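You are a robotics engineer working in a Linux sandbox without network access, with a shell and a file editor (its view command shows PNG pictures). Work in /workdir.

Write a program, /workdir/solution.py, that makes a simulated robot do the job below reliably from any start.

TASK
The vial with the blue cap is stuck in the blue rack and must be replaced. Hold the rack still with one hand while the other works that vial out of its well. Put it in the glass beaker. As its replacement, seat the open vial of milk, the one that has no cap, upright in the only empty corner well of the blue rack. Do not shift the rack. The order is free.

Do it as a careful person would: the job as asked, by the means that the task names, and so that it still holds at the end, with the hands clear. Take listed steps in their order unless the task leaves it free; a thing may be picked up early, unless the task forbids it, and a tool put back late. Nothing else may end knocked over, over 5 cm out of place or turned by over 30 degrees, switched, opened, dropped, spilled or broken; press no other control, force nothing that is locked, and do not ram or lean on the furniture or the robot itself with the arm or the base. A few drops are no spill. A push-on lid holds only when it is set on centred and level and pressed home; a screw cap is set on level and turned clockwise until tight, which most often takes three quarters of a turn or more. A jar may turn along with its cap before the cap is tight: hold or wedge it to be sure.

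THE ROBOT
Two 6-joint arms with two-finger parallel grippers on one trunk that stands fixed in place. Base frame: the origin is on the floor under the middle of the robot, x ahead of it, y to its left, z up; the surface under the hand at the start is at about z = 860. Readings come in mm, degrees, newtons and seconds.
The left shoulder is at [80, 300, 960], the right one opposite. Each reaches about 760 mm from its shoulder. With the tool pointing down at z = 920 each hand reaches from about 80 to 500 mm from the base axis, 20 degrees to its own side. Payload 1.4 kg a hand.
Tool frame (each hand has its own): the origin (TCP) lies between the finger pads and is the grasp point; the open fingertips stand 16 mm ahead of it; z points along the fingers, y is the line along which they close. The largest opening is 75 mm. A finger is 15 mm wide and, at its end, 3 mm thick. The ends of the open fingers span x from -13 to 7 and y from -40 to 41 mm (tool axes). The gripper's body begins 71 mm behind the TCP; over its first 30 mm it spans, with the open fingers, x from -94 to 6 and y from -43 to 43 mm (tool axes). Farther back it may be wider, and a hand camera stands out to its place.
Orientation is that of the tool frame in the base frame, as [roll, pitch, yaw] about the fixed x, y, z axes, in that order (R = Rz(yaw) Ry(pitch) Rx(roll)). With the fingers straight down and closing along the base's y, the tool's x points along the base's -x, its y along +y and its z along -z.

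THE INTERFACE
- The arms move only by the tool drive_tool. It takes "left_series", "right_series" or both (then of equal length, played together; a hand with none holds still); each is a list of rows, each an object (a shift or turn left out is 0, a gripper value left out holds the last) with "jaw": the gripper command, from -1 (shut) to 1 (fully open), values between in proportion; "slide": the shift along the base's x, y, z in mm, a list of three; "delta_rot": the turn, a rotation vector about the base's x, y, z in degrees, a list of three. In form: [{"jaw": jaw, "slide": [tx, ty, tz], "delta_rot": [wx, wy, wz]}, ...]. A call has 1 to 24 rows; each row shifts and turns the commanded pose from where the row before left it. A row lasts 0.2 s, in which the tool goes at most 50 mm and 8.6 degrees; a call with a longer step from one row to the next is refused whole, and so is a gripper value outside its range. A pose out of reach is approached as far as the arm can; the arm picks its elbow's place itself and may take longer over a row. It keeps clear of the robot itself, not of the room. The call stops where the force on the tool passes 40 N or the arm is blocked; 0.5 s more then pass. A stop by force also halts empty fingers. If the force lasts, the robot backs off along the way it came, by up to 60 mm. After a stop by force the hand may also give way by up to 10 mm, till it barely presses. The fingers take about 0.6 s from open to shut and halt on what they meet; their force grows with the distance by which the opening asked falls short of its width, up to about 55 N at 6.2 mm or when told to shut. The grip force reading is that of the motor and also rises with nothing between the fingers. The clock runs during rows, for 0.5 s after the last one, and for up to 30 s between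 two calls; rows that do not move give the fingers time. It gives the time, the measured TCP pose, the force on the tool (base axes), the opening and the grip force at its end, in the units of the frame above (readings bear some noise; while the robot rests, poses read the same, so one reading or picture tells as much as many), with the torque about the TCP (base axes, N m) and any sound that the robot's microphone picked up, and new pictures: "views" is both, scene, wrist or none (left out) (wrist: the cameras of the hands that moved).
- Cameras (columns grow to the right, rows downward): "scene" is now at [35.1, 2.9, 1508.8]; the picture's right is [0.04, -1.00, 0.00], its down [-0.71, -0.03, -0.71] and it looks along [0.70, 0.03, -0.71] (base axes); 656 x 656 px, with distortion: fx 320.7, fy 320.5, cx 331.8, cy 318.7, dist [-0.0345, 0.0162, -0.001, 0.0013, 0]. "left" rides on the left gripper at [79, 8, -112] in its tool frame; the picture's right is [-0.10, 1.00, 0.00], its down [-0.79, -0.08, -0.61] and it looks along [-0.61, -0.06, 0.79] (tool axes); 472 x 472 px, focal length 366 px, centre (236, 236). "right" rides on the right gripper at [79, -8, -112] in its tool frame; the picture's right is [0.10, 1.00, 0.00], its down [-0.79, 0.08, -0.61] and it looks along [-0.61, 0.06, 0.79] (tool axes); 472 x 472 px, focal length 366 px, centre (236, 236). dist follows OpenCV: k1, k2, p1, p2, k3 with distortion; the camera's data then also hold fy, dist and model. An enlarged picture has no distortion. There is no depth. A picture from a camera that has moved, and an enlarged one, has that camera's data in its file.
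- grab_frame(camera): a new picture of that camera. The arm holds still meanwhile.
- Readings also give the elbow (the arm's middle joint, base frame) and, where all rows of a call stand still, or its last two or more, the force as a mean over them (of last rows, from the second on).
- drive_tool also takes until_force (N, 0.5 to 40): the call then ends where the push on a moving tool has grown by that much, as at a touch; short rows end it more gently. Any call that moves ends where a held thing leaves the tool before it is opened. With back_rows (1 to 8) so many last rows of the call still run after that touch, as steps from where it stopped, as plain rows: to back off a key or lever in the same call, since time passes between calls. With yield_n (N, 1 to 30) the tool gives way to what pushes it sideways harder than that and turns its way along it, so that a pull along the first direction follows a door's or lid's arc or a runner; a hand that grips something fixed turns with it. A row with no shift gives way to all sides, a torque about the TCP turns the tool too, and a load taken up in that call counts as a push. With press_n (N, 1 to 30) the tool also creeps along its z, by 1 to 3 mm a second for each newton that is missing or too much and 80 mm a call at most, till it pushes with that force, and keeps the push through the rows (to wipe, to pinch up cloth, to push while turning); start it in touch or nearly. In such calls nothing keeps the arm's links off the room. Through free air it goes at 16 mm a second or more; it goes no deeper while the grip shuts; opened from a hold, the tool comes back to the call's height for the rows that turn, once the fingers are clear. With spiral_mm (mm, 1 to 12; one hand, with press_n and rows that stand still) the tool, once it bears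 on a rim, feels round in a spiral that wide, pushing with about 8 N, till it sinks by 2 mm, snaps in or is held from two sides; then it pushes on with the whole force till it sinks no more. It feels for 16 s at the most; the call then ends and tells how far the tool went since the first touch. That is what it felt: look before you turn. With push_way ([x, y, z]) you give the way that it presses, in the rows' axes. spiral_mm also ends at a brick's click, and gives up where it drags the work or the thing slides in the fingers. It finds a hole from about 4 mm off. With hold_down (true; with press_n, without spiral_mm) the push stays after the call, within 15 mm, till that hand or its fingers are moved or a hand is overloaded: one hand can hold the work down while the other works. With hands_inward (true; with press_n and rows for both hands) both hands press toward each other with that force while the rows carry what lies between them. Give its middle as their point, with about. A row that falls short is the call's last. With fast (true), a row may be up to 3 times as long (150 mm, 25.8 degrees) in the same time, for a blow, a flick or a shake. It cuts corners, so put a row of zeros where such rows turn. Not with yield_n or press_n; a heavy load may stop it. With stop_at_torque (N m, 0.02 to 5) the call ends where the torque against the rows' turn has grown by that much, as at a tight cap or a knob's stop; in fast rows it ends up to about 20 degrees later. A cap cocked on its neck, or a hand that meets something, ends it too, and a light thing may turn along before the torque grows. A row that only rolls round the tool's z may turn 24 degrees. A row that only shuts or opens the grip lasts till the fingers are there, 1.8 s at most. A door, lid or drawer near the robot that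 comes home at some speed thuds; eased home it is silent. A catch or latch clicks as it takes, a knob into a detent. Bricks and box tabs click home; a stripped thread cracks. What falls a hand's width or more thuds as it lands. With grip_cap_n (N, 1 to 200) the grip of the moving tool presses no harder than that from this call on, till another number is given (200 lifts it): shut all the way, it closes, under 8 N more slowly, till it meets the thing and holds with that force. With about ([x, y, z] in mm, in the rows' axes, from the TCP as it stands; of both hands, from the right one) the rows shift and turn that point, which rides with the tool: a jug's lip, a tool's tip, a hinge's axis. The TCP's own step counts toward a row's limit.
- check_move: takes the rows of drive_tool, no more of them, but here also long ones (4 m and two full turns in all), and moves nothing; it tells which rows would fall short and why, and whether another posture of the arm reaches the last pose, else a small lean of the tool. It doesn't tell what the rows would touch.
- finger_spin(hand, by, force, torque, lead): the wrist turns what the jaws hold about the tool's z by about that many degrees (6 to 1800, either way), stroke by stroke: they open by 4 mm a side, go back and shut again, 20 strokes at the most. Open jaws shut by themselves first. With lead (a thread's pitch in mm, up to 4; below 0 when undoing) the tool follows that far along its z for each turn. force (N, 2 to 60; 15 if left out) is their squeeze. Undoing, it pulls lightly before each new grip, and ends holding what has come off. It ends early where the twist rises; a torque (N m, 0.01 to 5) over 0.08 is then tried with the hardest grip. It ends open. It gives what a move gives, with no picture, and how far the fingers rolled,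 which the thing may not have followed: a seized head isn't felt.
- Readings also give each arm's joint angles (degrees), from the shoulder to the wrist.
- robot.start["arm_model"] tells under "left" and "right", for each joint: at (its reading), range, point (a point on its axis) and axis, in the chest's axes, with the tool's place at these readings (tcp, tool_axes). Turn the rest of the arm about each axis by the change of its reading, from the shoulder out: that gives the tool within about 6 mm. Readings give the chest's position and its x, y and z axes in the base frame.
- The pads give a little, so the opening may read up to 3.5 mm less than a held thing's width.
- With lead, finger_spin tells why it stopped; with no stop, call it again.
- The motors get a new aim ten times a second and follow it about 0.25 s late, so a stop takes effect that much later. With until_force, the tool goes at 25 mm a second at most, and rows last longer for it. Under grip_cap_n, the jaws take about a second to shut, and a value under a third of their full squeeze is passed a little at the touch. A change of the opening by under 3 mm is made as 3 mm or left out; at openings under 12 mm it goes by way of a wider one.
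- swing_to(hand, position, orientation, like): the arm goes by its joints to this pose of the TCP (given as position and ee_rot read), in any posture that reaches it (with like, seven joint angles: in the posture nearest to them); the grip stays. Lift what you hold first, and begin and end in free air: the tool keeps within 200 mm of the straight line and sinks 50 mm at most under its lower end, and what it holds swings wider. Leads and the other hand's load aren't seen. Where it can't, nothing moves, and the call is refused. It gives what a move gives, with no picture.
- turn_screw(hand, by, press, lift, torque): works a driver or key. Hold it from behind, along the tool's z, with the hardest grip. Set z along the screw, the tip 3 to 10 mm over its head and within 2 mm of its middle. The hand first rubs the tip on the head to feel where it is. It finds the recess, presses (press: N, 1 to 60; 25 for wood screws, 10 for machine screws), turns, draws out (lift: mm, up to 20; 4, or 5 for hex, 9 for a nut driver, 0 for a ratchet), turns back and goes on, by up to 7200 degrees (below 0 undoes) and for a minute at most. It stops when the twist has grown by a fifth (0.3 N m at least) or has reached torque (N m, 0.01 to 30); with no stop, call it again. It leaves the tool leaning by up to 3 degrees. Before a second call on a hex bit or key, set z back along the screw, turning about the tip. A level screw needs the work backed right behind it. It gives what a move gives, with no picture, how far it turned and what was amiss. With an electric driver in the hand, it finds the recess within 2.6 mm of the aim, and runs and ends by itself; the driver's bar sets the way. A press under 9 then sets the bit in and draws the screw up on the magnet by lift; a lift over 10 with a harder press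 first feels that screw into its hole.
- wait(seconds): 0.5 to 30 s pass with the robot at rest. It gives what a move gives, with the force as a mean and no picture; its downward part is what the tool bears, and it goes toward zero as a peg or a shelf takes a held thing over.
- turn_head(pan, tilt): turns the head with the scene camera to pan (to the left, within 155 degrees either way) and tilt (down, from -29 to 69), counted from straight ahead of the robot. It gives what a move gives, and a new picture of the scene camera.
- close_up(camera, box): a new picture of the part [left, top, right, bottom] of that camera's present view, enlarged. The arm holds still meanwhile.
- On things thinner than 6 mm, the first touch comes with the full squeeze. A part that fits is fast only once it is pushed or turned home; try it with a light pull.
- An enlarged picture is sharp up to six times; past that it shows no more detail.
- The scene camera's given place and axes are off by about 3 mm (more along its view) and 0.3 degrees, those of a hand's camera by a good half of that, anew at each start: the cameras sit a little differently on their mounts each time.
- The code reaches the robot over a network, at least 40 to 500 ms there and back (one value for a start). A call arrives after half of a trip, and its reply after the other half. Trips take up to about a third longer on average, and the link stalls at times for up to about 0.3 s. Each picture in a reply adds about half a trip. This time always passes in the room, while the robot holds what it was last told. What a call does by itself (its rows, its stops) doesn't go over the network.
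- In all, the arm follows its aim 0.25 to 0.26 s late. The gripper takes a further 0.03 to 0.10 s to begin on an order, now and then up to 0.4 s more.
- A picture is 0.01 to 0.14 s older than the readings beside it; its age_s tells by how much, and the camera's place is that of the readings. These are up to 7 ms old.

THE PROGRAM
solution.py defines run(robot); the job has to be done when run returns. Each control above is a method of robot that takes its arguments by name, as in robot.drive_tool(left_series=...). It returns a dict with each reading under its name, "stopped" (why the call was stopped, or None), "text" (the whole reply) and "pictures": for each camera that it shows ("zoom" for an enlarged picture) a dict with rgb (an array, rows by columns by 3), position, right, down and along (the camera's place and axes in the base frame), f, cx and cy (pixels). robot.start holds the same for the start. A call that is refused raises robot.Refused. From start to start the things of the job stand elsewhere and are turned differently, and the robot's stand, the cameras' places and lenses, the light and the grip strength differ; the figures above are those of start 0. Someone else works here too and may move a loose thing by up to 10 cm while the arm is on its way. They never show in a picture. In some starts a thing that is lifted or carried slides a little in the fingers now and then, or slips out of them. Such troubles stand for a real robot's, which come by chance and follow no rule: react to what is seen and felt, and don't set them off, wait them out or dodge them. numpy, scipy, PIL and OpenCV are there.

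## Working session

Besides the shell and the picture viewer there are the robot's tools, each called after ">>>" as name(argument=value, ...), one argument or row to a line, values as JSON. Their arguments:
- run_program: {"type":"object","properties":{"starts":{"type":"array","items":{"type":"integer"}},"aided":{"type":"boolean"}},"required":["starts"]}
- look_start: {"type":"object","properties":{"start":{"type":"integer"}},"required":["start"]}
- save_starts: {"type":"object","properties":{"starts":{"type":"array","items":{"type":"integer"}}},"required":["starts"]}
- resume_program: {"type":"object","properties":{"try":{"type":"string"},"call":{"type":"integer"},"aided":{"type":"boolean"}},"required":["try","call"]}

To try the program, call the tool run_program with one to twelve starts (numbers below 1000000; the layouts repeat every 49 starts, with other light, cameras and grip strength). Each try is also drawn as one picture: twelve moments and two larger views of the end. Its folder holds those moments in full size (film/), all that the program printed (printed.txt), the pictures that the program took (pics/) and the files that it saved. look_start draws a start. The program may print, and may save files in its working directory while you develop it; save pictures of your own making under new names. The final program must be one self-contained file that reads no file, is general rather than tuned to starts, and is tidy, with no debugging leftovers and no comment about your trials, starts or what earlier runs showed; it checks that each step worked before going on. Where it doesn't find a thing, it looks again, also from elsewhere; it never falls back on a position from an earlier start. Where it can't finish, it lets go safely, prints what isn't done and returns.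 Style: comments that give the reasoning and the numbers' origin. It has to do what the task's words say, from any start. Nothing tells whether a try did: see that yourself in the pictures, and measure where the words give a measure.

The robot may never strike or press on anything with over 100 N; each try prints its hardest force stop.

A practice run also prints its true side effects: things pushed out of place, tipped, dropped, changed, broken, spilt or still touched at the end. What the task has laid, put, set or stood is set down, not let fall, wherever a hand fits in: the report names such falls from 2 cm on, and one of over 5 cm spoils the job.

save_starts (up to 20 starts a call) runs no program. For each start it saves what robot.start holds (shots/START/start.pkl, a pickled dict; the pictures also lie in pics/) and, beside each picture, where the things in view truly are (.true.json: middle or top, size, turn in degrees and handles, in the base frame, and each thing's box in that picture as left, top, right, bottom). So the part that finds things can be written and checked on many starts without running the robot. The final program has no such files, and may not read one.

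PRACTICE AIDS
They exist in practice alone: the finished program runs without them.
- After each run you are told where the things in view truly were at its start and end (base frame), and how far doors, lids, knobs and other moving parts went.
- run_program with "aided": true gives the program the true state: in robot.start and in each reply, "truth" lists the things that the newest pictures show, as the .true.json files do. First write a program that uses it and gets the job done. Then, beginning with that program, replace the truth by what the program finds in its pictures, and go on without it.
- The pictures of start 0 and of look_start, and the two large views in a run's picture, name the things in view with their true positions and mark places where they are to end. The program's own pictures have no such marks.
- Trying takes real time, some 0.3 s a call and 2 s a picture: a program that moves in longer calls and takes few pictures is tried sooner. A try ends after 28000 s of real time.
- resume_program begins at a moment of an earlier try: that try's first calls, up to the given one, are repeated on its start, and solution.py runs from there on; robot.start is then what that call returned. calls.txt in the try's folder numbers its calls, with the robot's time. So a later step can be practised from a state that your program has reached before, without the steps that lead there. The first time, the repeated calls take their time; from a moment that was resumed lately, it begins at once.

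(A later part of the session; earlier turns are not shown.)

View /workdir/dev/a.png

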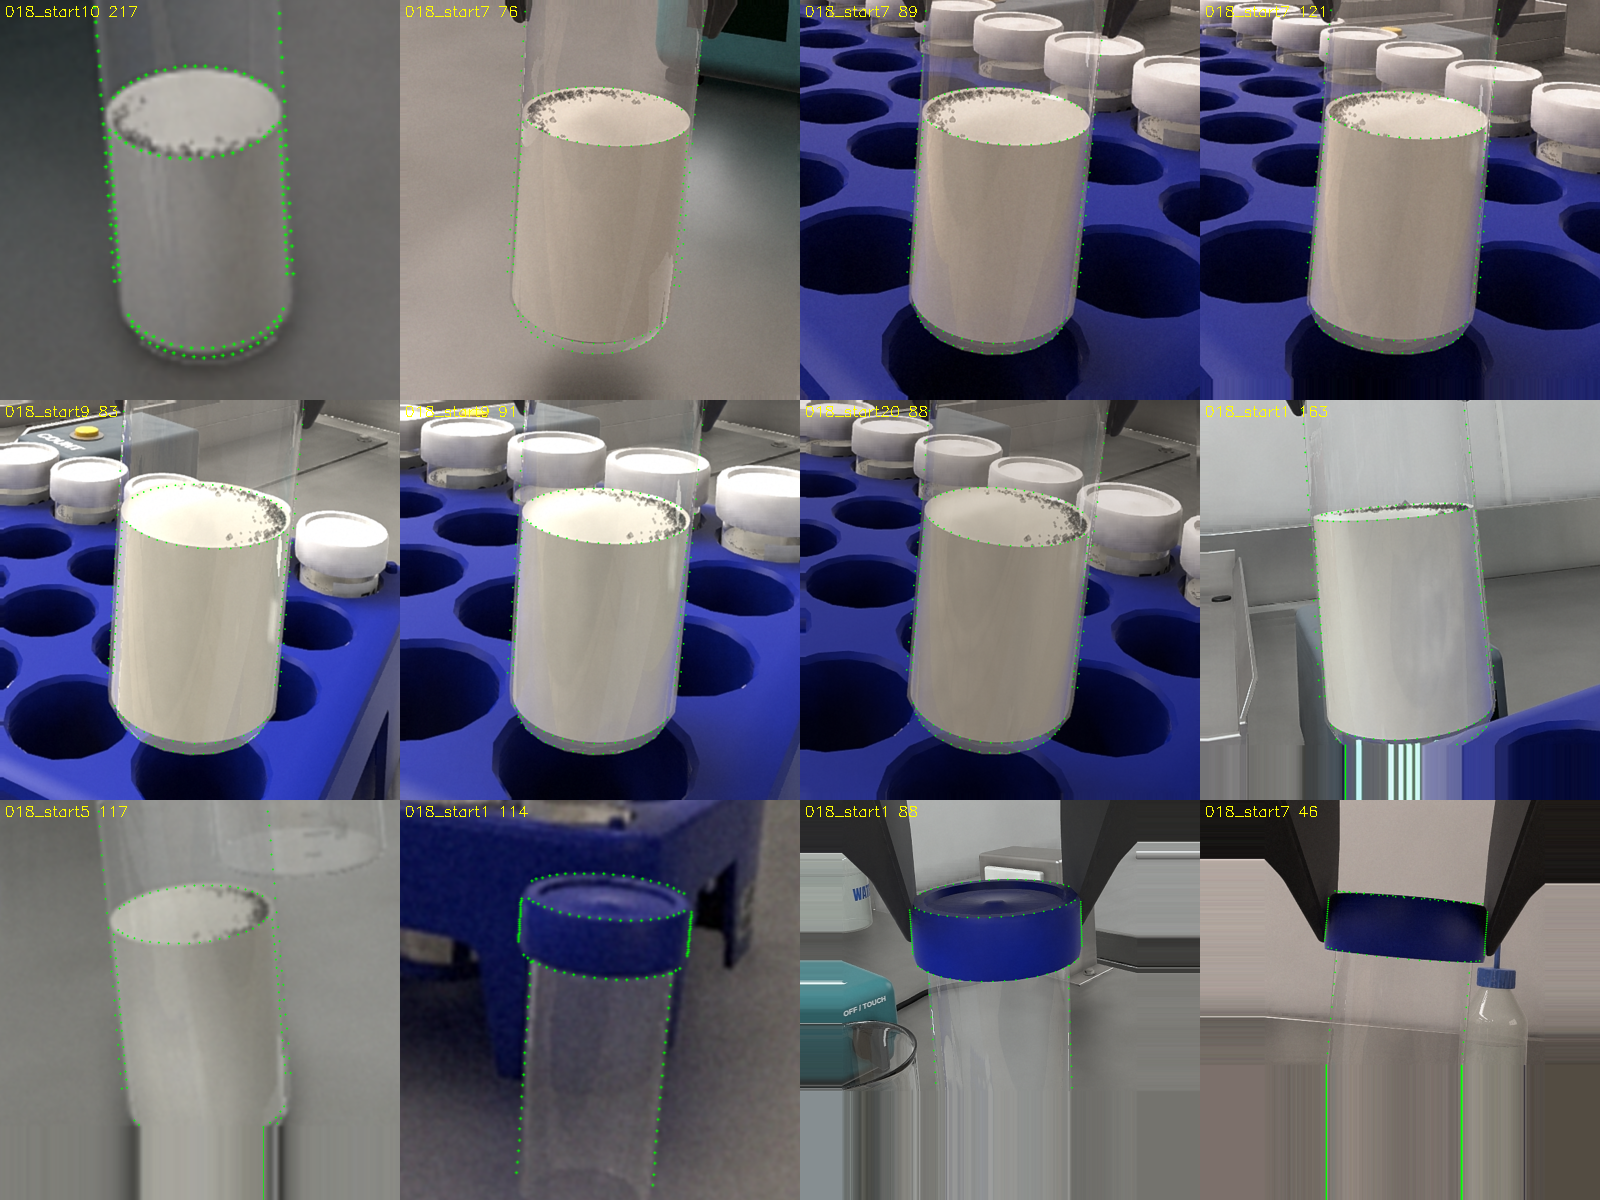

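```bash
cd /workdir; ls; wc -l src/*.py; cat src/1_geometry.py src/2_vision.py
```

```text
dev
pics
runs
shots
solution.py
src
start0
  173 src/1_geometry.py
  359 src/2_vision.py
  231 src/3_plan.py
  255 src/4_arm.py
  345 src/5_job.py
 1363 total
"""Swap the stuck blue-capped vial in the blue rack for the open vial of milk.

The head camera finds the things. The arms' readings are off by millimetres and degrees, so each
hand learns its own error by looking at the rack's grid of wells, and looks again at whatever it is
about to touch. A small planner picks hands and finger angles that reach and stay clear; where one
hand cannot reach both ends of a trip, the vial is stood on the bench for the other hand to take.
Lengths are in mm and angles in degrees, in the base frame, unless said otherwise.
"""
import copy
from collections import namedtuple

import cv2
import numpy as np
from scipy.ndimage import uniform_filter1d
from scipy.spatial.transform import Rotation

# ---------------------------------------------------------------------------------------------
# The things. Sizes are measured on the things themselves; where they stand is always looked up.
# ---------------------------------------------------------------------------------------------
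BENCH = 860.0                       # height of the bench top, as the task gives it
RACK_TOP, WELL_FLOOR = BENCH + 81, BENCH + 25
RACK_HALF = np.array([194.0, 99.0])
PEG_TOP = RACK_TOP + 5              # stacking pegs at the corners and the middle of the long sides
PEGS = np.array([[u, v] for u in (-183, 0, 183) for v in (-89, 89)], float)
PITCH, WELL_R, CHAMFER = 46.0, 19.0, 1.5
WELLS = np.array([[(i - 3.5) * PITCH, (j - 1.5) * PITCH] for i in range(8) for j in range(4)])
CORNERS = (0, 3, 28, 31)            # indices into WELLS
EMPTY, WHITE, BLUE, MILK = range(4)  # what a well holds
VIAL_R, VIAL_H = 17.5, 76.0
CAP_R, CAP_H, CAPPED_H = 21.0, 14.0, 80.0
CAP_TOP = WELL_FLOOR + CAPPED_H
WIDTH = {"blue": 2 * CAP_R, "milk": 2 * VIAL_R}     # of the two vials, where they are gripped
BEAKER_R, BEAKER_RIM, BEAKER_FLOOR = 35.0, BENCH + 95, BENCH + 3

# ---------------------------------------------------------------------------------------------
# The arms: link lengths from robot.start["arm_model"], outlines from the task and the cameras.
# Joints here are: swing, shoulder (0 = up), elbow (0 = straight), wrist pitch, wrist yaw, roll.
# ---------------------------------------------------------------------------------------------
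SIDE = {"left": 1, "right": -1}
OTHER = {"left": "right", "right": "left"}
SHOULDER_OUT, UPPER_ARM, FOREARM, WRIST = 20.0, 264.0, 252.2, 74.0
WRIST_TO_TCP = np.array([43.9, 0.0, 166.4])     # tool axes
JOINT_LOW = np.array([-140, -80, 0, -66, -80, -110.0])   # the stops, less 8 degrees to spare
JOINT_HIGH = np.array([140, 110, 150, 94, 80, 110.0])
JOINT_STIFFNESS = np.array([80, 80, 80, 10, 10, 10.0])   # N m per radian, measured
FULL_GAP = 75.0
UP = np.array([0.0, 0.0, 1.0])

# Balls (x, y, z, radius) that cover the hand, in tool axes. A finger's y counts from its pad.
FINGER_BALLS = np.array([[5.5, 1.5, 14.5, 1.5], [-4.5, 1.5, 14.5, 1.5], [5, 2, 8, 2], [4, 3, 0, 3],
                         [-17, 3, 0, 3], [3, 4, -10, 4], [2, 5, -20, 5], [-33, 5, -20, 5],
                         [-1, 8, -38, 8], [-52, 8, -42, 8], [-5, 12, -58, 12], [-45, 12, -58, 12],
                         [-85, 12, -58, 12]], float)
BODY_BALLS = np.array([[x, y, -77, 13] for x in (-7, -44, -81) for y in (-40, 0, 40)]
                      + [[-44, 0, z, 30] for z in (-110, -140, -170)] + [[-100, 0, -166, 32]]
                      + [[50, 0, -123, 6], [87, 0, -122, 14]], float)      # ends with the camera
ARM_BALL_R = 38.0


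def turn(axis, degrees):
    """Rotation matrices about base axis 0, 1 or 2, for any array of angles."""
    a = np.radians(degrees)
    R = np.zeros(np.shape(a) + (3, 3))
    i, j = (axis + 1) % 3, (axis + 2) % 3
    R[..., axis, axis] = 1
    R[..., i, i] = R[..., j, j] = np.cos(a)
    R[..., j, i], R[..., i, j] = np.sin(a), -np.sin(a)
    return R


def from_rotvec(degrees):
    return Rotation.from_rotvec(degrees, degrees=True).as_matrix()


def to_rotvec(R):
    return Rotation.from_matrix(R).as_rotvec(degrees=True)


def vec(*parts):
    """Stack scalars or arrays into vectors along a new last axis."""
    return np.stack(np.broadcast_arrays(*parts), -1).astype(float)


def apply(R, v):
    return (R @ np.asarray(v)[..., None])[..., 0]


def length(v):
    return np.sqrt((np.asarray(v) ** 2).sum(-1))


def at_height(xy, z):
    xy = np.asarray(xy)
    return vec(xy[..., 0], xy[..., 1], z)


def circle(n, radius=1.0):
    a = np.arange(n) * 2 * np.pi / n
    return radius * vec(np.cos(a), np.sin(a))


def tool_axes(heading, tilt):
    """Fingers tilted from straight down toward a heading, closing along a level line."""
    return turn(2, heading) @ turn(1, 180.0 - np.asarray(tilt))


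def shoulder(hand):
    return np.array([60.0, 300.0 * SIDE[hand], 960.0])


def bearing(hand, point):
    d = np.asarray(point)[..., :2] - shoulder(hand)[:2]
    return np.degrees(np.arctan2(d[..., 1], d[..., 0]))


def joints_for(hand, p, R):
    """Joint angles for tool poses, and how many mm of reach are left (below 0: out of reach)."""
    wrist = p - apply(R, WRIST_TO_TCP) - shoulder(hand)
    swing = np.degrees(np.arctan2(wrist[..., 1], wrist[..., 0]))
    local = turn(2, -swing) @ R
    pitch = np.arctan2(local[..., 0, 2], local[..., 2, 2]) % (2 * np.pi)
    yaw = np.degrees(np.arcsin(np.clip(local[..., 1, 2], -1, 1)))
    roll = np.degrees(np.arctan2(local[..., 1, 0], local[..., 1, 1]))
    out = length(wrist[..., :2]) - SHOULDER_OUT - WRIST * np.sin(pitch)
    up = wrist[..., 2] - WRIST * np.cos(pitch)
    span = np.hypot(out, up)
    elbow = np.arccos(np.clip((span**2 - UPPER_ARM**2 - FOREARM**2) / (2 * UPPER_ARM * FOREARM), -1, 1))
    lift = np.arctan2(out, up) - np.arctan2(FOREARM * np.sin(elbow), UPPER_ARM + FOREARM * np.cos(elbow))
    joints = vec(swing, np.degrees(lift), np.degrees(elbow), np.degrees(pitch - lift - elbow), yaw, roll)
    spare = np.minimum(joints - JOINT_LOW, JOINT_HIGH - joints)[..., [0, 1, 3, 4, 5]].min(-1)
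    slack = UPPER_ARM + FOREARM - span
    return joints, np.where(spare < 0, np.minimum(slack, spare), slack)


def chain(hand, joints):
    """Elbow, wrist pitch joint, TCP and tool axes for joint angles."""
    swing, lift, elbow, pitch, yaw, roll = np.moveaxis(joints, -1, 0)
    plane = turn(2, swing)
    points = [shoulder(hand) + SHOULDER_OUT * plane[..., 0]]
    for link, angle in ((UPPER_ARM, lift), (FOREARM, lift + elbow), (WRIST, lift + elbow + pitch)):
        R = plane @ turn(1, angle)
        points.append(points[-1] + link * R[..., 2])
    R = R @ turn(0, -yaw) @ turn(2, roll)
    return points[1], points[2], points[3] + apply(R, WRIST_TO_TCP), R


def pose_at(hand, joints):
    return chain(hand, joints)[2:]


def jacobian(hand, joints):
    """Shift (mm) and turn (degrees) of the tool for one degree at each joint."""
    p, R = pose_at(hand, joints)
    moved, turned = pose_at(hand, joints + 0.01 * np.eye(6))
    return np.hstack([moved - p, to_rotvec(turned @ R.T)]).T / 0.01


def arm_balls(hand, joints, gap):
    """Centres and radii of the balls that cover fingers, hand, camera and forearm."""
    elbow, wrist, p, R = chain(hand, joints)
    finger = FINGER_BALLS + [0, gap / 2, 0, 0]
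    balls = np.vstack([finger, finger * [1, -1, 1, 1], BODY_BALLS])
    balls[-1, 1] = 8 * SIDE[hand]
    arm = np.stack([wrist + share * (elbow - wrist) for share in (0, 0.25, 0.5)], -2)
    centres = p[..., None, :] + balls[:, :3] @ np.swapaxes(R, -1, -2)
    return np.concatenate([centres, arm], -2), np.append(balls[:, 3], [ARM_BALL_R] * 3)


def tip_depth(tilt):
    """How far the fingers' lowest corner hangs below the TCP."""
    return 16 * np.cos(np.radians(tilt)) + 7 * np.sin(np.radians(tilt))


# ---------------------------------------------------------------------------------------------
# Seeing. Each thing is found by projecting its known shape into a picture and scoring the match.
# ---------------------------------------------------------------------------------------------
MILK_R, MILK_LOW, MILK_HIGH = 16.3, 2.5, 39.5   # the milk inside its vial
SHOWN_PART = {"milk": (MILK_R, MILK_LOW, MILK_HIGH), "blue": (CAP_R, CAPPED_H - CAP_H, CAPPED_H)}
GRAZE = 84.0            # how far round a vial a hand's camera sees, from the side that faces it


def near_arc(radius, height, level=0):
    return (radius, height, -65, level), (radius, height, 65, level)


def far_arc(radius, height, level=0):
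    return (radius, height, 110, level), (radius, height, 250, level)


def sides(radius, low, high):
    return [((radius, low, angle, 0), (radius, high, angle, 0)) for angle in (GRAZE, -GRAZE)]


# The curves along which a vial shows edges, each from a first to a last point as on_vial takes them.
EDGES = {"milk": [near_arc(15.5, 0.0), near_arc(MILK_R, MILK_LOW), near_arc(MILK_R, MILK_HIGH, 1), far_arc(MILK_R, MILK_HIGH, 1),
                  *sides(MILK_R, 6, 37), *sides(17.35, 6, 62)],
         "blue": [near_arc(15.5, 0.0), near_arc(20.7, 66.0), near_arc(20.3, 80.0), far_arc(20.3, 80.0),
                  *sides(20.8, 67, 78), *sides(17.35, 6, 62)]}
DEBUG = {}


class View:
    """A picture without distortion, and where its camera is."""

    def __init__(self, picture):
        self.rgb = cv2.GaussianBlur(picture["rgb"].astype(np.float32), (0, 0), 0.8)
        self.position = np.array(picture["position"], float)
        self.axes = Rotation.from_matrix(np.array([picture[k] for k in ("right", "down", "along")]).T).as_matrix()
        self.f, self.centre = picture["f"], np.array([picture["cx"], picture["cy"]]) - 0.5
        # Ratios and logarithms, so that neither the light's strength nor its tint matters much.
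        self.blueness = (self.rgb[..., 2] - self.rgb[..., :2].max(-1)) / (self.rgb[..., 2] + 12)
        self.blue = self.blueness > 0.3
        self.light = np.log(self.rgb.mean(-1) + 10)
        self.log_planes = np.log(np.moveaxis(self.rgb, -1, 0) + 10).copy()
        self.blue_light = self.log_planes[2]

    def placed(self, position, axes):
        view = copy.copy(self)
        view.position, view.axes = position, axes
        return view

    def moved(self, step, pivot):
        """The same picture, its camera shifted by step[:3] and turned by step[3:] about a pivot."""
        R = from_rotvec(step[3:])
        return self.placed(pivot + R @ (self.position - pivot) + step[:3], R @ self.axes)

    def pixels(self, points):
        q = (points - self.position) @ self.axes
        return self.centre + self.f * q[..., :2] / np.maximum(q[..., 2:], 1.0)

    def rays(self, pixels):
        return at_height((pixels - self.centre) / self.f, 1.0) @ self.axes.T

    def inside(self, pixels, margin=3):
        return ((pixels > margin) & (pixels < np.array(self.rgb.shape[1::-1]) - 1 - margin)).all(-1)

    def at(self, image, points):
        return sample(image, self.pixels(points))


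def sample(image, pixels):
    """An image's values at fractional pixels; 0 outside it."""
    flat = np.asarray(pixels, np.float32).reshape(-1, 2)
    padded = np.vstack([flat, np.zeros((-len(flat) % 1024 or 1024, 2), np.float32)]).reshape(-1, 1024, 2)
    values = cv2.remap(np.asarray(image, np.float32), padded, None, cv2.INTER_LINEAR)
    return values.ravel()[:len(flat)].reshape(np.shape(pixels)[:-1])


def grid(*axes):
    return vec(*np.meshgrid(*axes, indexing="ij"))


def search(score, start, span, rounds=4, steps=7):
    """The best-scoring parameters near a start, on ever finer grids, and their score."""
    best, span = np.array(start, float), np.array(span, float)
    offsets = grid(*(np.linspace(-1, 1, steps if s else 1) for s in span)).reshape(-1, len(span))
    for _ in range(rounds):
        tried = best + offsets * span
        scores = score(tried)
        best, span = tried[scores.argmax()], span * 2.4 / (steps - 1)
    return best, scores.max()


def find_rack(view):
    """The rack's middle and turn in a picture of the head camera, or None."""
    count, labels, stats, _ = cv2.connectedComponentsWithStats(view.blue.astype(np.uint8))
    if count < 2:
        return None
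    blob = cv2.findNonZero((labels == 1 + stats[1:, cv2.CC_STAT_AREA].argmax()).astype(np.uint8))
    outline = cv2.fillConvexPoly(np.zeros(labels.shape, np.uint8), cv2.convexHull(blob), 1)
    # A box stands where both its top and its foot fall inside its outline.
    xy = grid(np.arange(200, 1100, 4.0), np.arange(-700, 800, 4.0)).reshape(-1, 2)
    xy = xy[(view.at(outline, at_height(xy, RACK_TOP)) > 0.5) & (view.at(outline, at_height(xy, BENCH + 8)) > 0.5)]
    if len(xy) * 16 < 2 * RACK_HALF.prod():
        return None
    middle, size, angle = cv2.minAreaRect(xy.astype(np.float32))
    ring = circle(12)

    def dark_wells(poses):
        wells = poses[:, None, :2] + WELLS @ np.swapaxes(turn(2, poses[:, 2])[:, :2, :2], 1, 2)
        inner, outer = (view.pixels(at_height(wells[:, :, None] + r * ring, RACK_TOP)) for r in (15.5, 22.5))
        step = np.clip(sample(view.blue_light, outer) - sample(view.blue_light, inner), -0.1, 0.3) / 0.3
        return (step * sample(view.blue, outer) * sample(view.blue, inner)).mean((1, 2))

    pose, score = search(dark_wells, [*middle, angle + 90 * (size[0] < size[1])], [20, 20, 8], rounds=5, steps=9)
    return (pose[:2], pose[2]) if score > 0.25 else None


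def read_wells(view, world):
    """What each well holds. A cap hides the point 12 mm above its well; an empty well shows dark."""
    points = at_height(world.from_rack(WELLS)[:, None] + np.vstack([circle(8, 3.0), circle(12, 7.0)]), RACK_TOP + 13)
    contents = np.where(view.at(view.blue, points).mean(1) < 0.4, WHITE, EMPTY)
    level = np.median(view.at(view.blue_light, points), 1)
    face = np.percentile(view.at(view.blue_light, at_height(world.from_rack(WELLS + [0, PITCH / 2]), RACK_TOP)), 40)
    dark = np.median(level[contents == EMPTY]) if (contents == EMPTY).any() else face
    glow = np.where(contents == EMPTY, (level - dark) / max(face - dark, 0.1), 0)
    if glow.max() > 0.6:
        contents[glow.argmax()] = BLUE
    return contents, np.sort(glow)[-2:]


def survey_bench(view):
    """The x of the bench's front edge, and points on it with 36 mm of featureless steel all round."""
    xs = np.arange(280, 800, 2.0)
    xy = grid(xs, np.arange(-420, 560, 2.0))
    pixels = view.pixels(at_height(xy, BENCH))
    across, along = np.gradient(cv2.GaussianBlur(sample(view.light, pixels), (0, 0), 1.0))
    seen = view.inside(pixels, 6) & (cv2.dilate(sample(view.blue, pixels), np.ones((21, 5))) == 0)
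    # The edge is the farthest long line that runs across the view; drawers and handles lie below it.
    lined = cv2.dilate(((np.abs(cv2.blur(across, (15, 1))) > 0.014) & seen).astype(np.uint8), np.ones((5, 1)))
    share = lined.sum(1) / np.maximum(seen.sum(1), 200)
    rows = np.nonzero((share > 0.6) & (xs < 560))[0]
    if not len(rows):
        return None
    edge = xs[rows.max()] - 8
    smooth = (np.hypot(across, along) < 0.025) & seen & (xy[..., 0] > edge)
    room = 2 * cv2.distanceTransform(smooth.astype(np.uint8), cv2.DIST_L2, 5)
    return edge, xy[::4, ::4][room[::4, ::4] > 36]


def find_beaker(view, near, span, heights=(0.0,)):
    """The middle of the beaker's rim, which shows as a thin dark ring, and how much of it shows."""
    width = 2 * int(1.6 * view.f / length(at_height(near, BEAKER_RIM) - view.position)) + 3
    closed = cv2.morphologyEx(view.light, cv2.MORPH_CLOSE, cv2.getStructuringElement(cv2.MORPH_ELLIPSE, (width, width)))
    ridge = np.clip((closed - view.light) / 0.15, 0, 1) * ~view.blue

    def ring(middles, blurred=ridge):
        on, off = (np.mean([view.at(blurred, middles[:, None] + at_height(circle(48, BEAKER_R + d), 0)).mean(1) for d in ds], 0)
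                   for ds in ((0,), (-6, 6)))
        return on - off

    soft = cv2.GaussianBlur(ridge, (0, 0), 0.2 * width)
    xy = grid(*(np.arange(c - s, c + s + 1, 2.5) for c, s in zip(near, np.broadcast_to(span, 2))), BEAKER_RIM + np.array(heights))
    tried = xy.reshape(-1, 3)
    start = tried[np.concatenate([ring(part, soft) for part in np.array_split(tried, 1 + len(tried) // 8000)]).argmax()]
    return search(ring, start, [3, 3, 3 * (len(heights) > 1)])


def on_vial(eye, bottoms, axes, radius, height, angle, level=0):
    """Points on vials: so far from the axis, so high along it, and so far round it from the eye's side."""
    axes = np.broadcast_to(axes, bottoms.shape)
    across = np.cross(axes, eye - bottoms)
    across /= length(across)[:, None]
    out = vec(radius * np.cos(np.radians(angle)), radius * np.sin(np.radians(angle))) @ np.stack([np.cross(across, axes), across], 1)
    height = height - level * out[..., 2] / np.maximum(axes[:, 2:], 0.5)      # a liquid's top stays level
    return bottoms[:, None] + height[..., None] * axes[:, None] + out


def silhouette(view, vial, bottoms, axes, grown):
    """Pixels round what shows best of vials, the milk or the blue cap, grown by some mm."""
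    radius, low, high = SHOWN_PART[vial]
    eye_height = np.mean(((view.position - bottoms) * axes).sum(-1))
    side, arc = np.linspace(low + 2, high - 2, 8), np.linspace(-75, 75, 9)
    height = np.r_[side, side, low - grown + 0 * arc, high + grown + 0 * arc]
    angle = np.r_[GRAZE + 0 * side, -GRAZE + 0 * side, arc + 180 * (eye_height < low), arc + 180 * (eye_height > high)]
    return view.pixels(on_vial(view.position, bottoms, axes, radius + grown, height, angle, (vial == "milk") * (height > high - 2)))


def vial_match(view, vial, bottoms, axes, width):
    """How well vials at these poses stand out from what is round them in a picture (1: fully)."""
    inner, outer = (silhouette(view, vial, bottoms, axes, grown) for grown in (-width, width))
    blue = sample(view.blue, inner)
    step = sample(view.light, inner) - sample(view.light, outer)
    if vial == "milk":      # glare on the steel can be brighter than milk, but that is the exception
        match = np.tanh(np.maximum(step, -0.5 * step) / 0.3) * (1 - blue)
    else:
        match = np.tanh((np.abs(step) + blue - sample(view.blue, outer)) / 0.6) * blue
    return (match * view.inside(outer)).mean(1)


def fit_vial(view, vial, bottom, axis, doubt, lean_doubt):
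    """Lay a vial on a hand's picture. Gives its bottom, its axis and how clearly its edges show.

    Before the picture, its place is in doubt by some mm and its lean by some degrees.
    """
    # Steps go sideways, up and away in the picture, and lean sideways and away: each shows on its own.
    middle_height = np.mean(SHOWN_PART[vial][1:])
    middle = bottom + middle_height * axis
    away = (middle - view.position) / length(middle - view.position)
    sideways = np.cross(away, axis) / length(np.cross(away, axis))
    shifts, leans = np.array([sideways, np.cross(sideways, away), away]), np.array([sideways, np.cross(axis, sideways)])
    scale = view.f / length(middle - view.position)             # pixels to the mm

    def pose(steps):
        axes = axis + np.tan(np.radians(steps[:, 3:])) @ leans
        axes /= length(axes)[:, None]
        return middle + steps[:, :3] @ shifts - middle_height * axes, axes

    def unlikely(steps):
        return 0.004 * length(steps / [doubt, doubt, doubt, lean_doubt / 2, lean_doubt]) ** 2

    def rough(steps, width):
        return vial_match(view, vial, *pose(steps), width) - unlikely(steps)

    def edge_pixels(steps):
        return view.pixels(on_vial(view.position, *pose(steps), *curves))

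    spans, strides = 2.5 * np.array([doubt, doubt, min(doubt, 6), 0, lean_doubt]), [2.5, 2.5, 6, 1, 6]
    tried = grid(*(np.arange(-(s // d), s // d + 1) * d for s, d in zip(spans, strides))).reshape(-1, 5)
    step = search(lambda steps: rough(steps, 1.5), tried[rough(tried, 2.5).argmax()], [2, 2, 4, min(lean_doubt, 3), 0], 2, 5)[0]
    match = vial_match(view, vial, *pose(step[None]), 1.5)[0]
    curves = np.concatenate([np.linspace(first, last, 20) for first, last in EDGES[vial]]).T
    for span in ([1.2, 2.4, 10, 2.5, 8], [0.6, 1.2, 5, 1.2, 4], [0.3, 0.4, 2, 0.6, 2], [0.1, 0.15, 0.7, 0.25, 0.7]):
        pixels = edge_pixels(step[None])[0]
        along = np.gradient(pixels.reshape(-1, 20, 2), axis=1).reshape(-1, 2)
        normals = vec(along[:, 1], -along[:, 0]) / length(along)[:, None]
        # How much of an edge lies at each offset from each point; along the curve, bubbles average out.
        pitch = 0.1 * scale
        lines = pixels[:, None] + (np.arange(-60, 61) * pitch)[:, None] * normals[:, None]
        half = max(1.0, 0.25 * scale, 0.25 * span[1] * scale) * normals[:, None]
        jump = np.stack([sample(plane, lines + half) - sample(plane, lines - half) for plane in view.log_planes], -1)
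        jump = length(uniform_filter1d((jump * view.inside(lines)[..., None]).reshape(len(EDGES[vial]), 20, -1, 3), 5, 1)).reshape(len(pixels), -1)
        table = jump / (jump + 0.2)
        slopes = ((edge_pixels(step + 0.1 * np.eye(5)) - pixels) * normals).sum(-1) / 0.1 / pitch
        tried = grid(*(np.linspace(-s, s, n) for s, n in zip(span, (5, 13, 11, 5, 7)))).reshape(-1, 5)
        scores = table[np.arange(len(pixels)), np.clip(np.rint(tried @ slopes).astype(int) + 60, 0, 120)].mean(1)
        step = step + tried[(scores - unlikely(step + tried)).argmax()]
    bottoms, axes = pose(step[None])
    seen = view.inside(pixels)
    clarity = (table[seen, 60] - np.median(table[seen], 1)).sum() / max(seen.sum(), 60)
    DEBUG.update(edges=pixels[:0], pixels=edge_pixels(step[None])[0], table=table, match=match)
    return bottoms[0], axes[0], clarity


def find_milk(view, world, near, span):
    """Where a cylinder of milk, brighter than what is round it, stands; and how well it matches."""
    def bright(xy):
        inner, outer = (silhouette(view, "milk", at_height(xy, BENCH), UP, grown) for grown in (-2.5, 2.5))
        step = np.clip((sample(view.light, inner) - sample(view.light, outer)) / 0.3, -0.5, 1) * view.inside(outer)
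        # Not where the line of sight crosses the rack: there a white cap would pass for milk.
        crossing = xy + (view.position[:2] - xy) * (CAP_TOP - CAP_H / 2 - BENCH - 20) / (view.position[2] - BENCH - 20)
        return step.mean(1) * (np.minimum(world.off_rack(xy), world.off_rack(crossing)) > 0)

    tried = grid(*(np.arange(c - s, c + s + 1, 3.0) for c, s in zip(near, np.broadcast_to(span, 2)))).reshape(-1, 2)
    start = tried[np.concatenate([bright(part) for part in np.array_split(tried, 1 + len(tried) // 8000)]).argmax()]
    return search(bright, start, [3, 3])


def hides(eye, rays, xy, radius=CAP_R, top=CAP_TOP):
    """Which rays from the eye meet a capped vial that stands in the rack at xy."""
    climb = np.where(np.abs(rays[..., 2]) < 1e-6, 1e-6, rays[..., 2])
    first, last = np.maximum(np.sort([(RACK_TOP - eye[2]) / climb, (top - eye[2]) / climb], 0), 0)
    to_axis = xy - eye[:2]
    nearest = np.clip(rays[..., :2] @ to_axis / ((rays[..., :2] ** 2).sum(-1) + 1e-9), first, last)
    return (last > 0) & (length(nearest[..., None] * rays[..., :2] - to_axis) < radius)


def well_rims(view, world):
    """Points on the empty wells' rims that a camera sees: in space, in the picture, and outward."""
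    middles = world.from_rack(WELLS[world.contents == EMPTY])
    outward = np.tile(circle(24), (len(middles), 1))
    middles = np.repeat(middles, 24, 0)
    points = at_height(middles + WELL_R * outward, RACK_TOP - CHAMFER)
    sight = view.position - points
    near_side = (sight[:, :2] * outward).sum(1) > sight[:, 2]       # there the chamfer's top hides its foot
    points[near_side] += CHAMFER * at_height(outward, 1.0)[near_side]
    seen = (sight[:, 2] > 10) & (-sight @ view.axes[:, 2] > 25)
    for xy in world.from_rack(WELLS[world.contents != EMPTY]):
        seen &= ~hides(view.position, -sight, xy, CAP_R + 2, CAP_TOP + 1)
    pixels = view.pixels(points)
    along = view.pixels(points + 0.1 * vec(-outward[:, 1], outward[:, 0], 0)) - pixels
    normals = vec(along[:, 1], -along[:, 0]) / (length(along)[:, None] + 1e-9)
    size = ((pixels - view.pixels(at_height(middles, RACK_TOP))) * normals).sum(1)
    seen &= view.inside(pixels) & (np.abs(size) > 3)
    return points[seen], pixels[seen], (normals * np.sign(size)[:, None])[seen]


def rack_guesses(view, world, pivot):
    """Turns of a hand's camera (up to 11 degrees) that lay the rack roughly on the picture, best first."""
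    cell, pad = 4, 18
    size = view.blue.shape[0] // cell
    brightest = cv2.dilate(view.rgb[..., 2] * view.blue, np.ones((41, 41), np.uint8))
    dark = view.blue & (view.rgb[..., 2] < 0.62 * brightest)
    other = ~view.blue & (view.rgb.max(-1) > 70)        # the black fingers tell nothing
    face, hole, other = (cv2.resize(m.astype(np.float32), (size, size), interpolation=cv2.INTER_AREA)
                         for m in (view.blue & ~dark, dark, other))
    steps = (np.arange(-pad, size + pad) + 0.5) * cell - 0.5
    guesses = []
    for roll in (-4, 0, 4):
        axes = view.axes @ turn(2, roll)
        rays = view.rays(grid(steps, steps)[..., ::-1]) @ view.axes @ axes.T
        eye, local = at_height(world.to_rack(view.position), view.position[2]), rays @ turn(2, world.rack_yaw) + 1e-9
        low, high = (at_height(-RACK_HALF, BENCH + 15) - eye) / local, (at_height(RACK_HALF, RACK_TOP) - eye) / local
        body = np.maximum(np.minimum(low, high).max(-1), 0) < np.maximum(low, high).min(-1)
        top = eye[:2] + local[..., :2] * high[..., 2:]
        wells = (high[..., 2] > 0) & (np.abs(top) < [4 * PITCH, 2 * PITCH]).all(-1) & (length(top % PITCH - PITCH / 2) < WELL_R + 0.5)
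        drawn = np.where(wells, 2, body.astype(int))
        for k in sorted(np.nonzero(world.contents)[0], key=lambda k: -length(WELLS[k] - eye[:2])):
            drawn[hides(eye, local, WELLS[k])] = world.contents[k] == BLUE
        match = sum(cv2.matchTemplate((drawn == kind).astype(np.float32), worth, cv2.TM_CCORR)
                    for kind, worth in enumerate((-face - hole, face - hole / 2 - other, hole - face - other / 2)))
        for row, column in np.argwhere(match == cv2.dilate(match, np.ones((5, 5)))):
            R = axes @ from_rotvec(np.degrees([pad - row, column - pad, 0]) * cell / view.f) @ view.axes.T
            guesses.append((match[row, column], np.r_[(R - np.eye(3)) @ (pivot - view.position), to_rotvec(R)]))
    return [step for _, step in sorted(guesses, key=lambda g: -g[0])[:4]]


def fit_rack(view, world, pivot, step, prior, reaches=(14, 10, 7, 4, 3, 2, 2)):
    """Move a camera by a step about a pivot till the wells' rims lie on the picture's edges.

    Gives the step, what the picture alone tells of it (information matrix and vector), and the
    number of rim points that then lie within a pixel of an edge.
    """
    for reach in reaches:
        points, pixels, normals = well_rims(view.moved(step, pivot), world)
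        if len(points) < 12:
            return step, None, None, 0
        offsets = np.arange(-reach - 1.5, reach + 1.6, 0.5)
        lines = pixels[:, None] + offsets[:, None] * normals[:, None]
        level, blue = sample(view.blue_light, lines), sample(view.blueness, lines)
        rise = (level[:, 4:] - level[:, :-4]) * (blue[:, 4:] > 0.3) * (blue[:, :-4] > 0.15)
        k = np.clip(rise.argmax(1), 1, rise.shape[1] - 2)
        before, peak, after = (rise[np.arange(len(k)), k + d] for d in (-1, 0, 1))
        found = (peak > 0.08) & (peak >= before) & (peak >= after)
        if found.sum() < 12:
            return step, None, None, 0
        offset = offsets[k + 2] + 0.25 * (before - after) / np.minimum(before - 2 * peak + after, -1e-6)
        points, edges, normals = points[found], (pixels + offset[:, None] * normals)[found], normals[found]

        def misses(s):
            return ((view.moved(s, pivot).pixels(points) - edges) * normals).sum(1)

        for _ in range(3):
            miss = misses(step)
            slopes = np.array([misses(step + 0.01 * e) - miss for e in np.eye(6)]).T / 0.01
            weight = 1 / (1 + (miss / (0.25 * reach)) ** 2) / (0.5 * reach) ** 2
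            information = slopes.T @ (slopes * weight[:, None])
            evidence = information @ step - slopes.T @ (weight * miss)
            step = np.linalg.solve(information + prior, evidence)
    return step, information, evidence, int((np.abs(misses(step)) < 1).sum())
```

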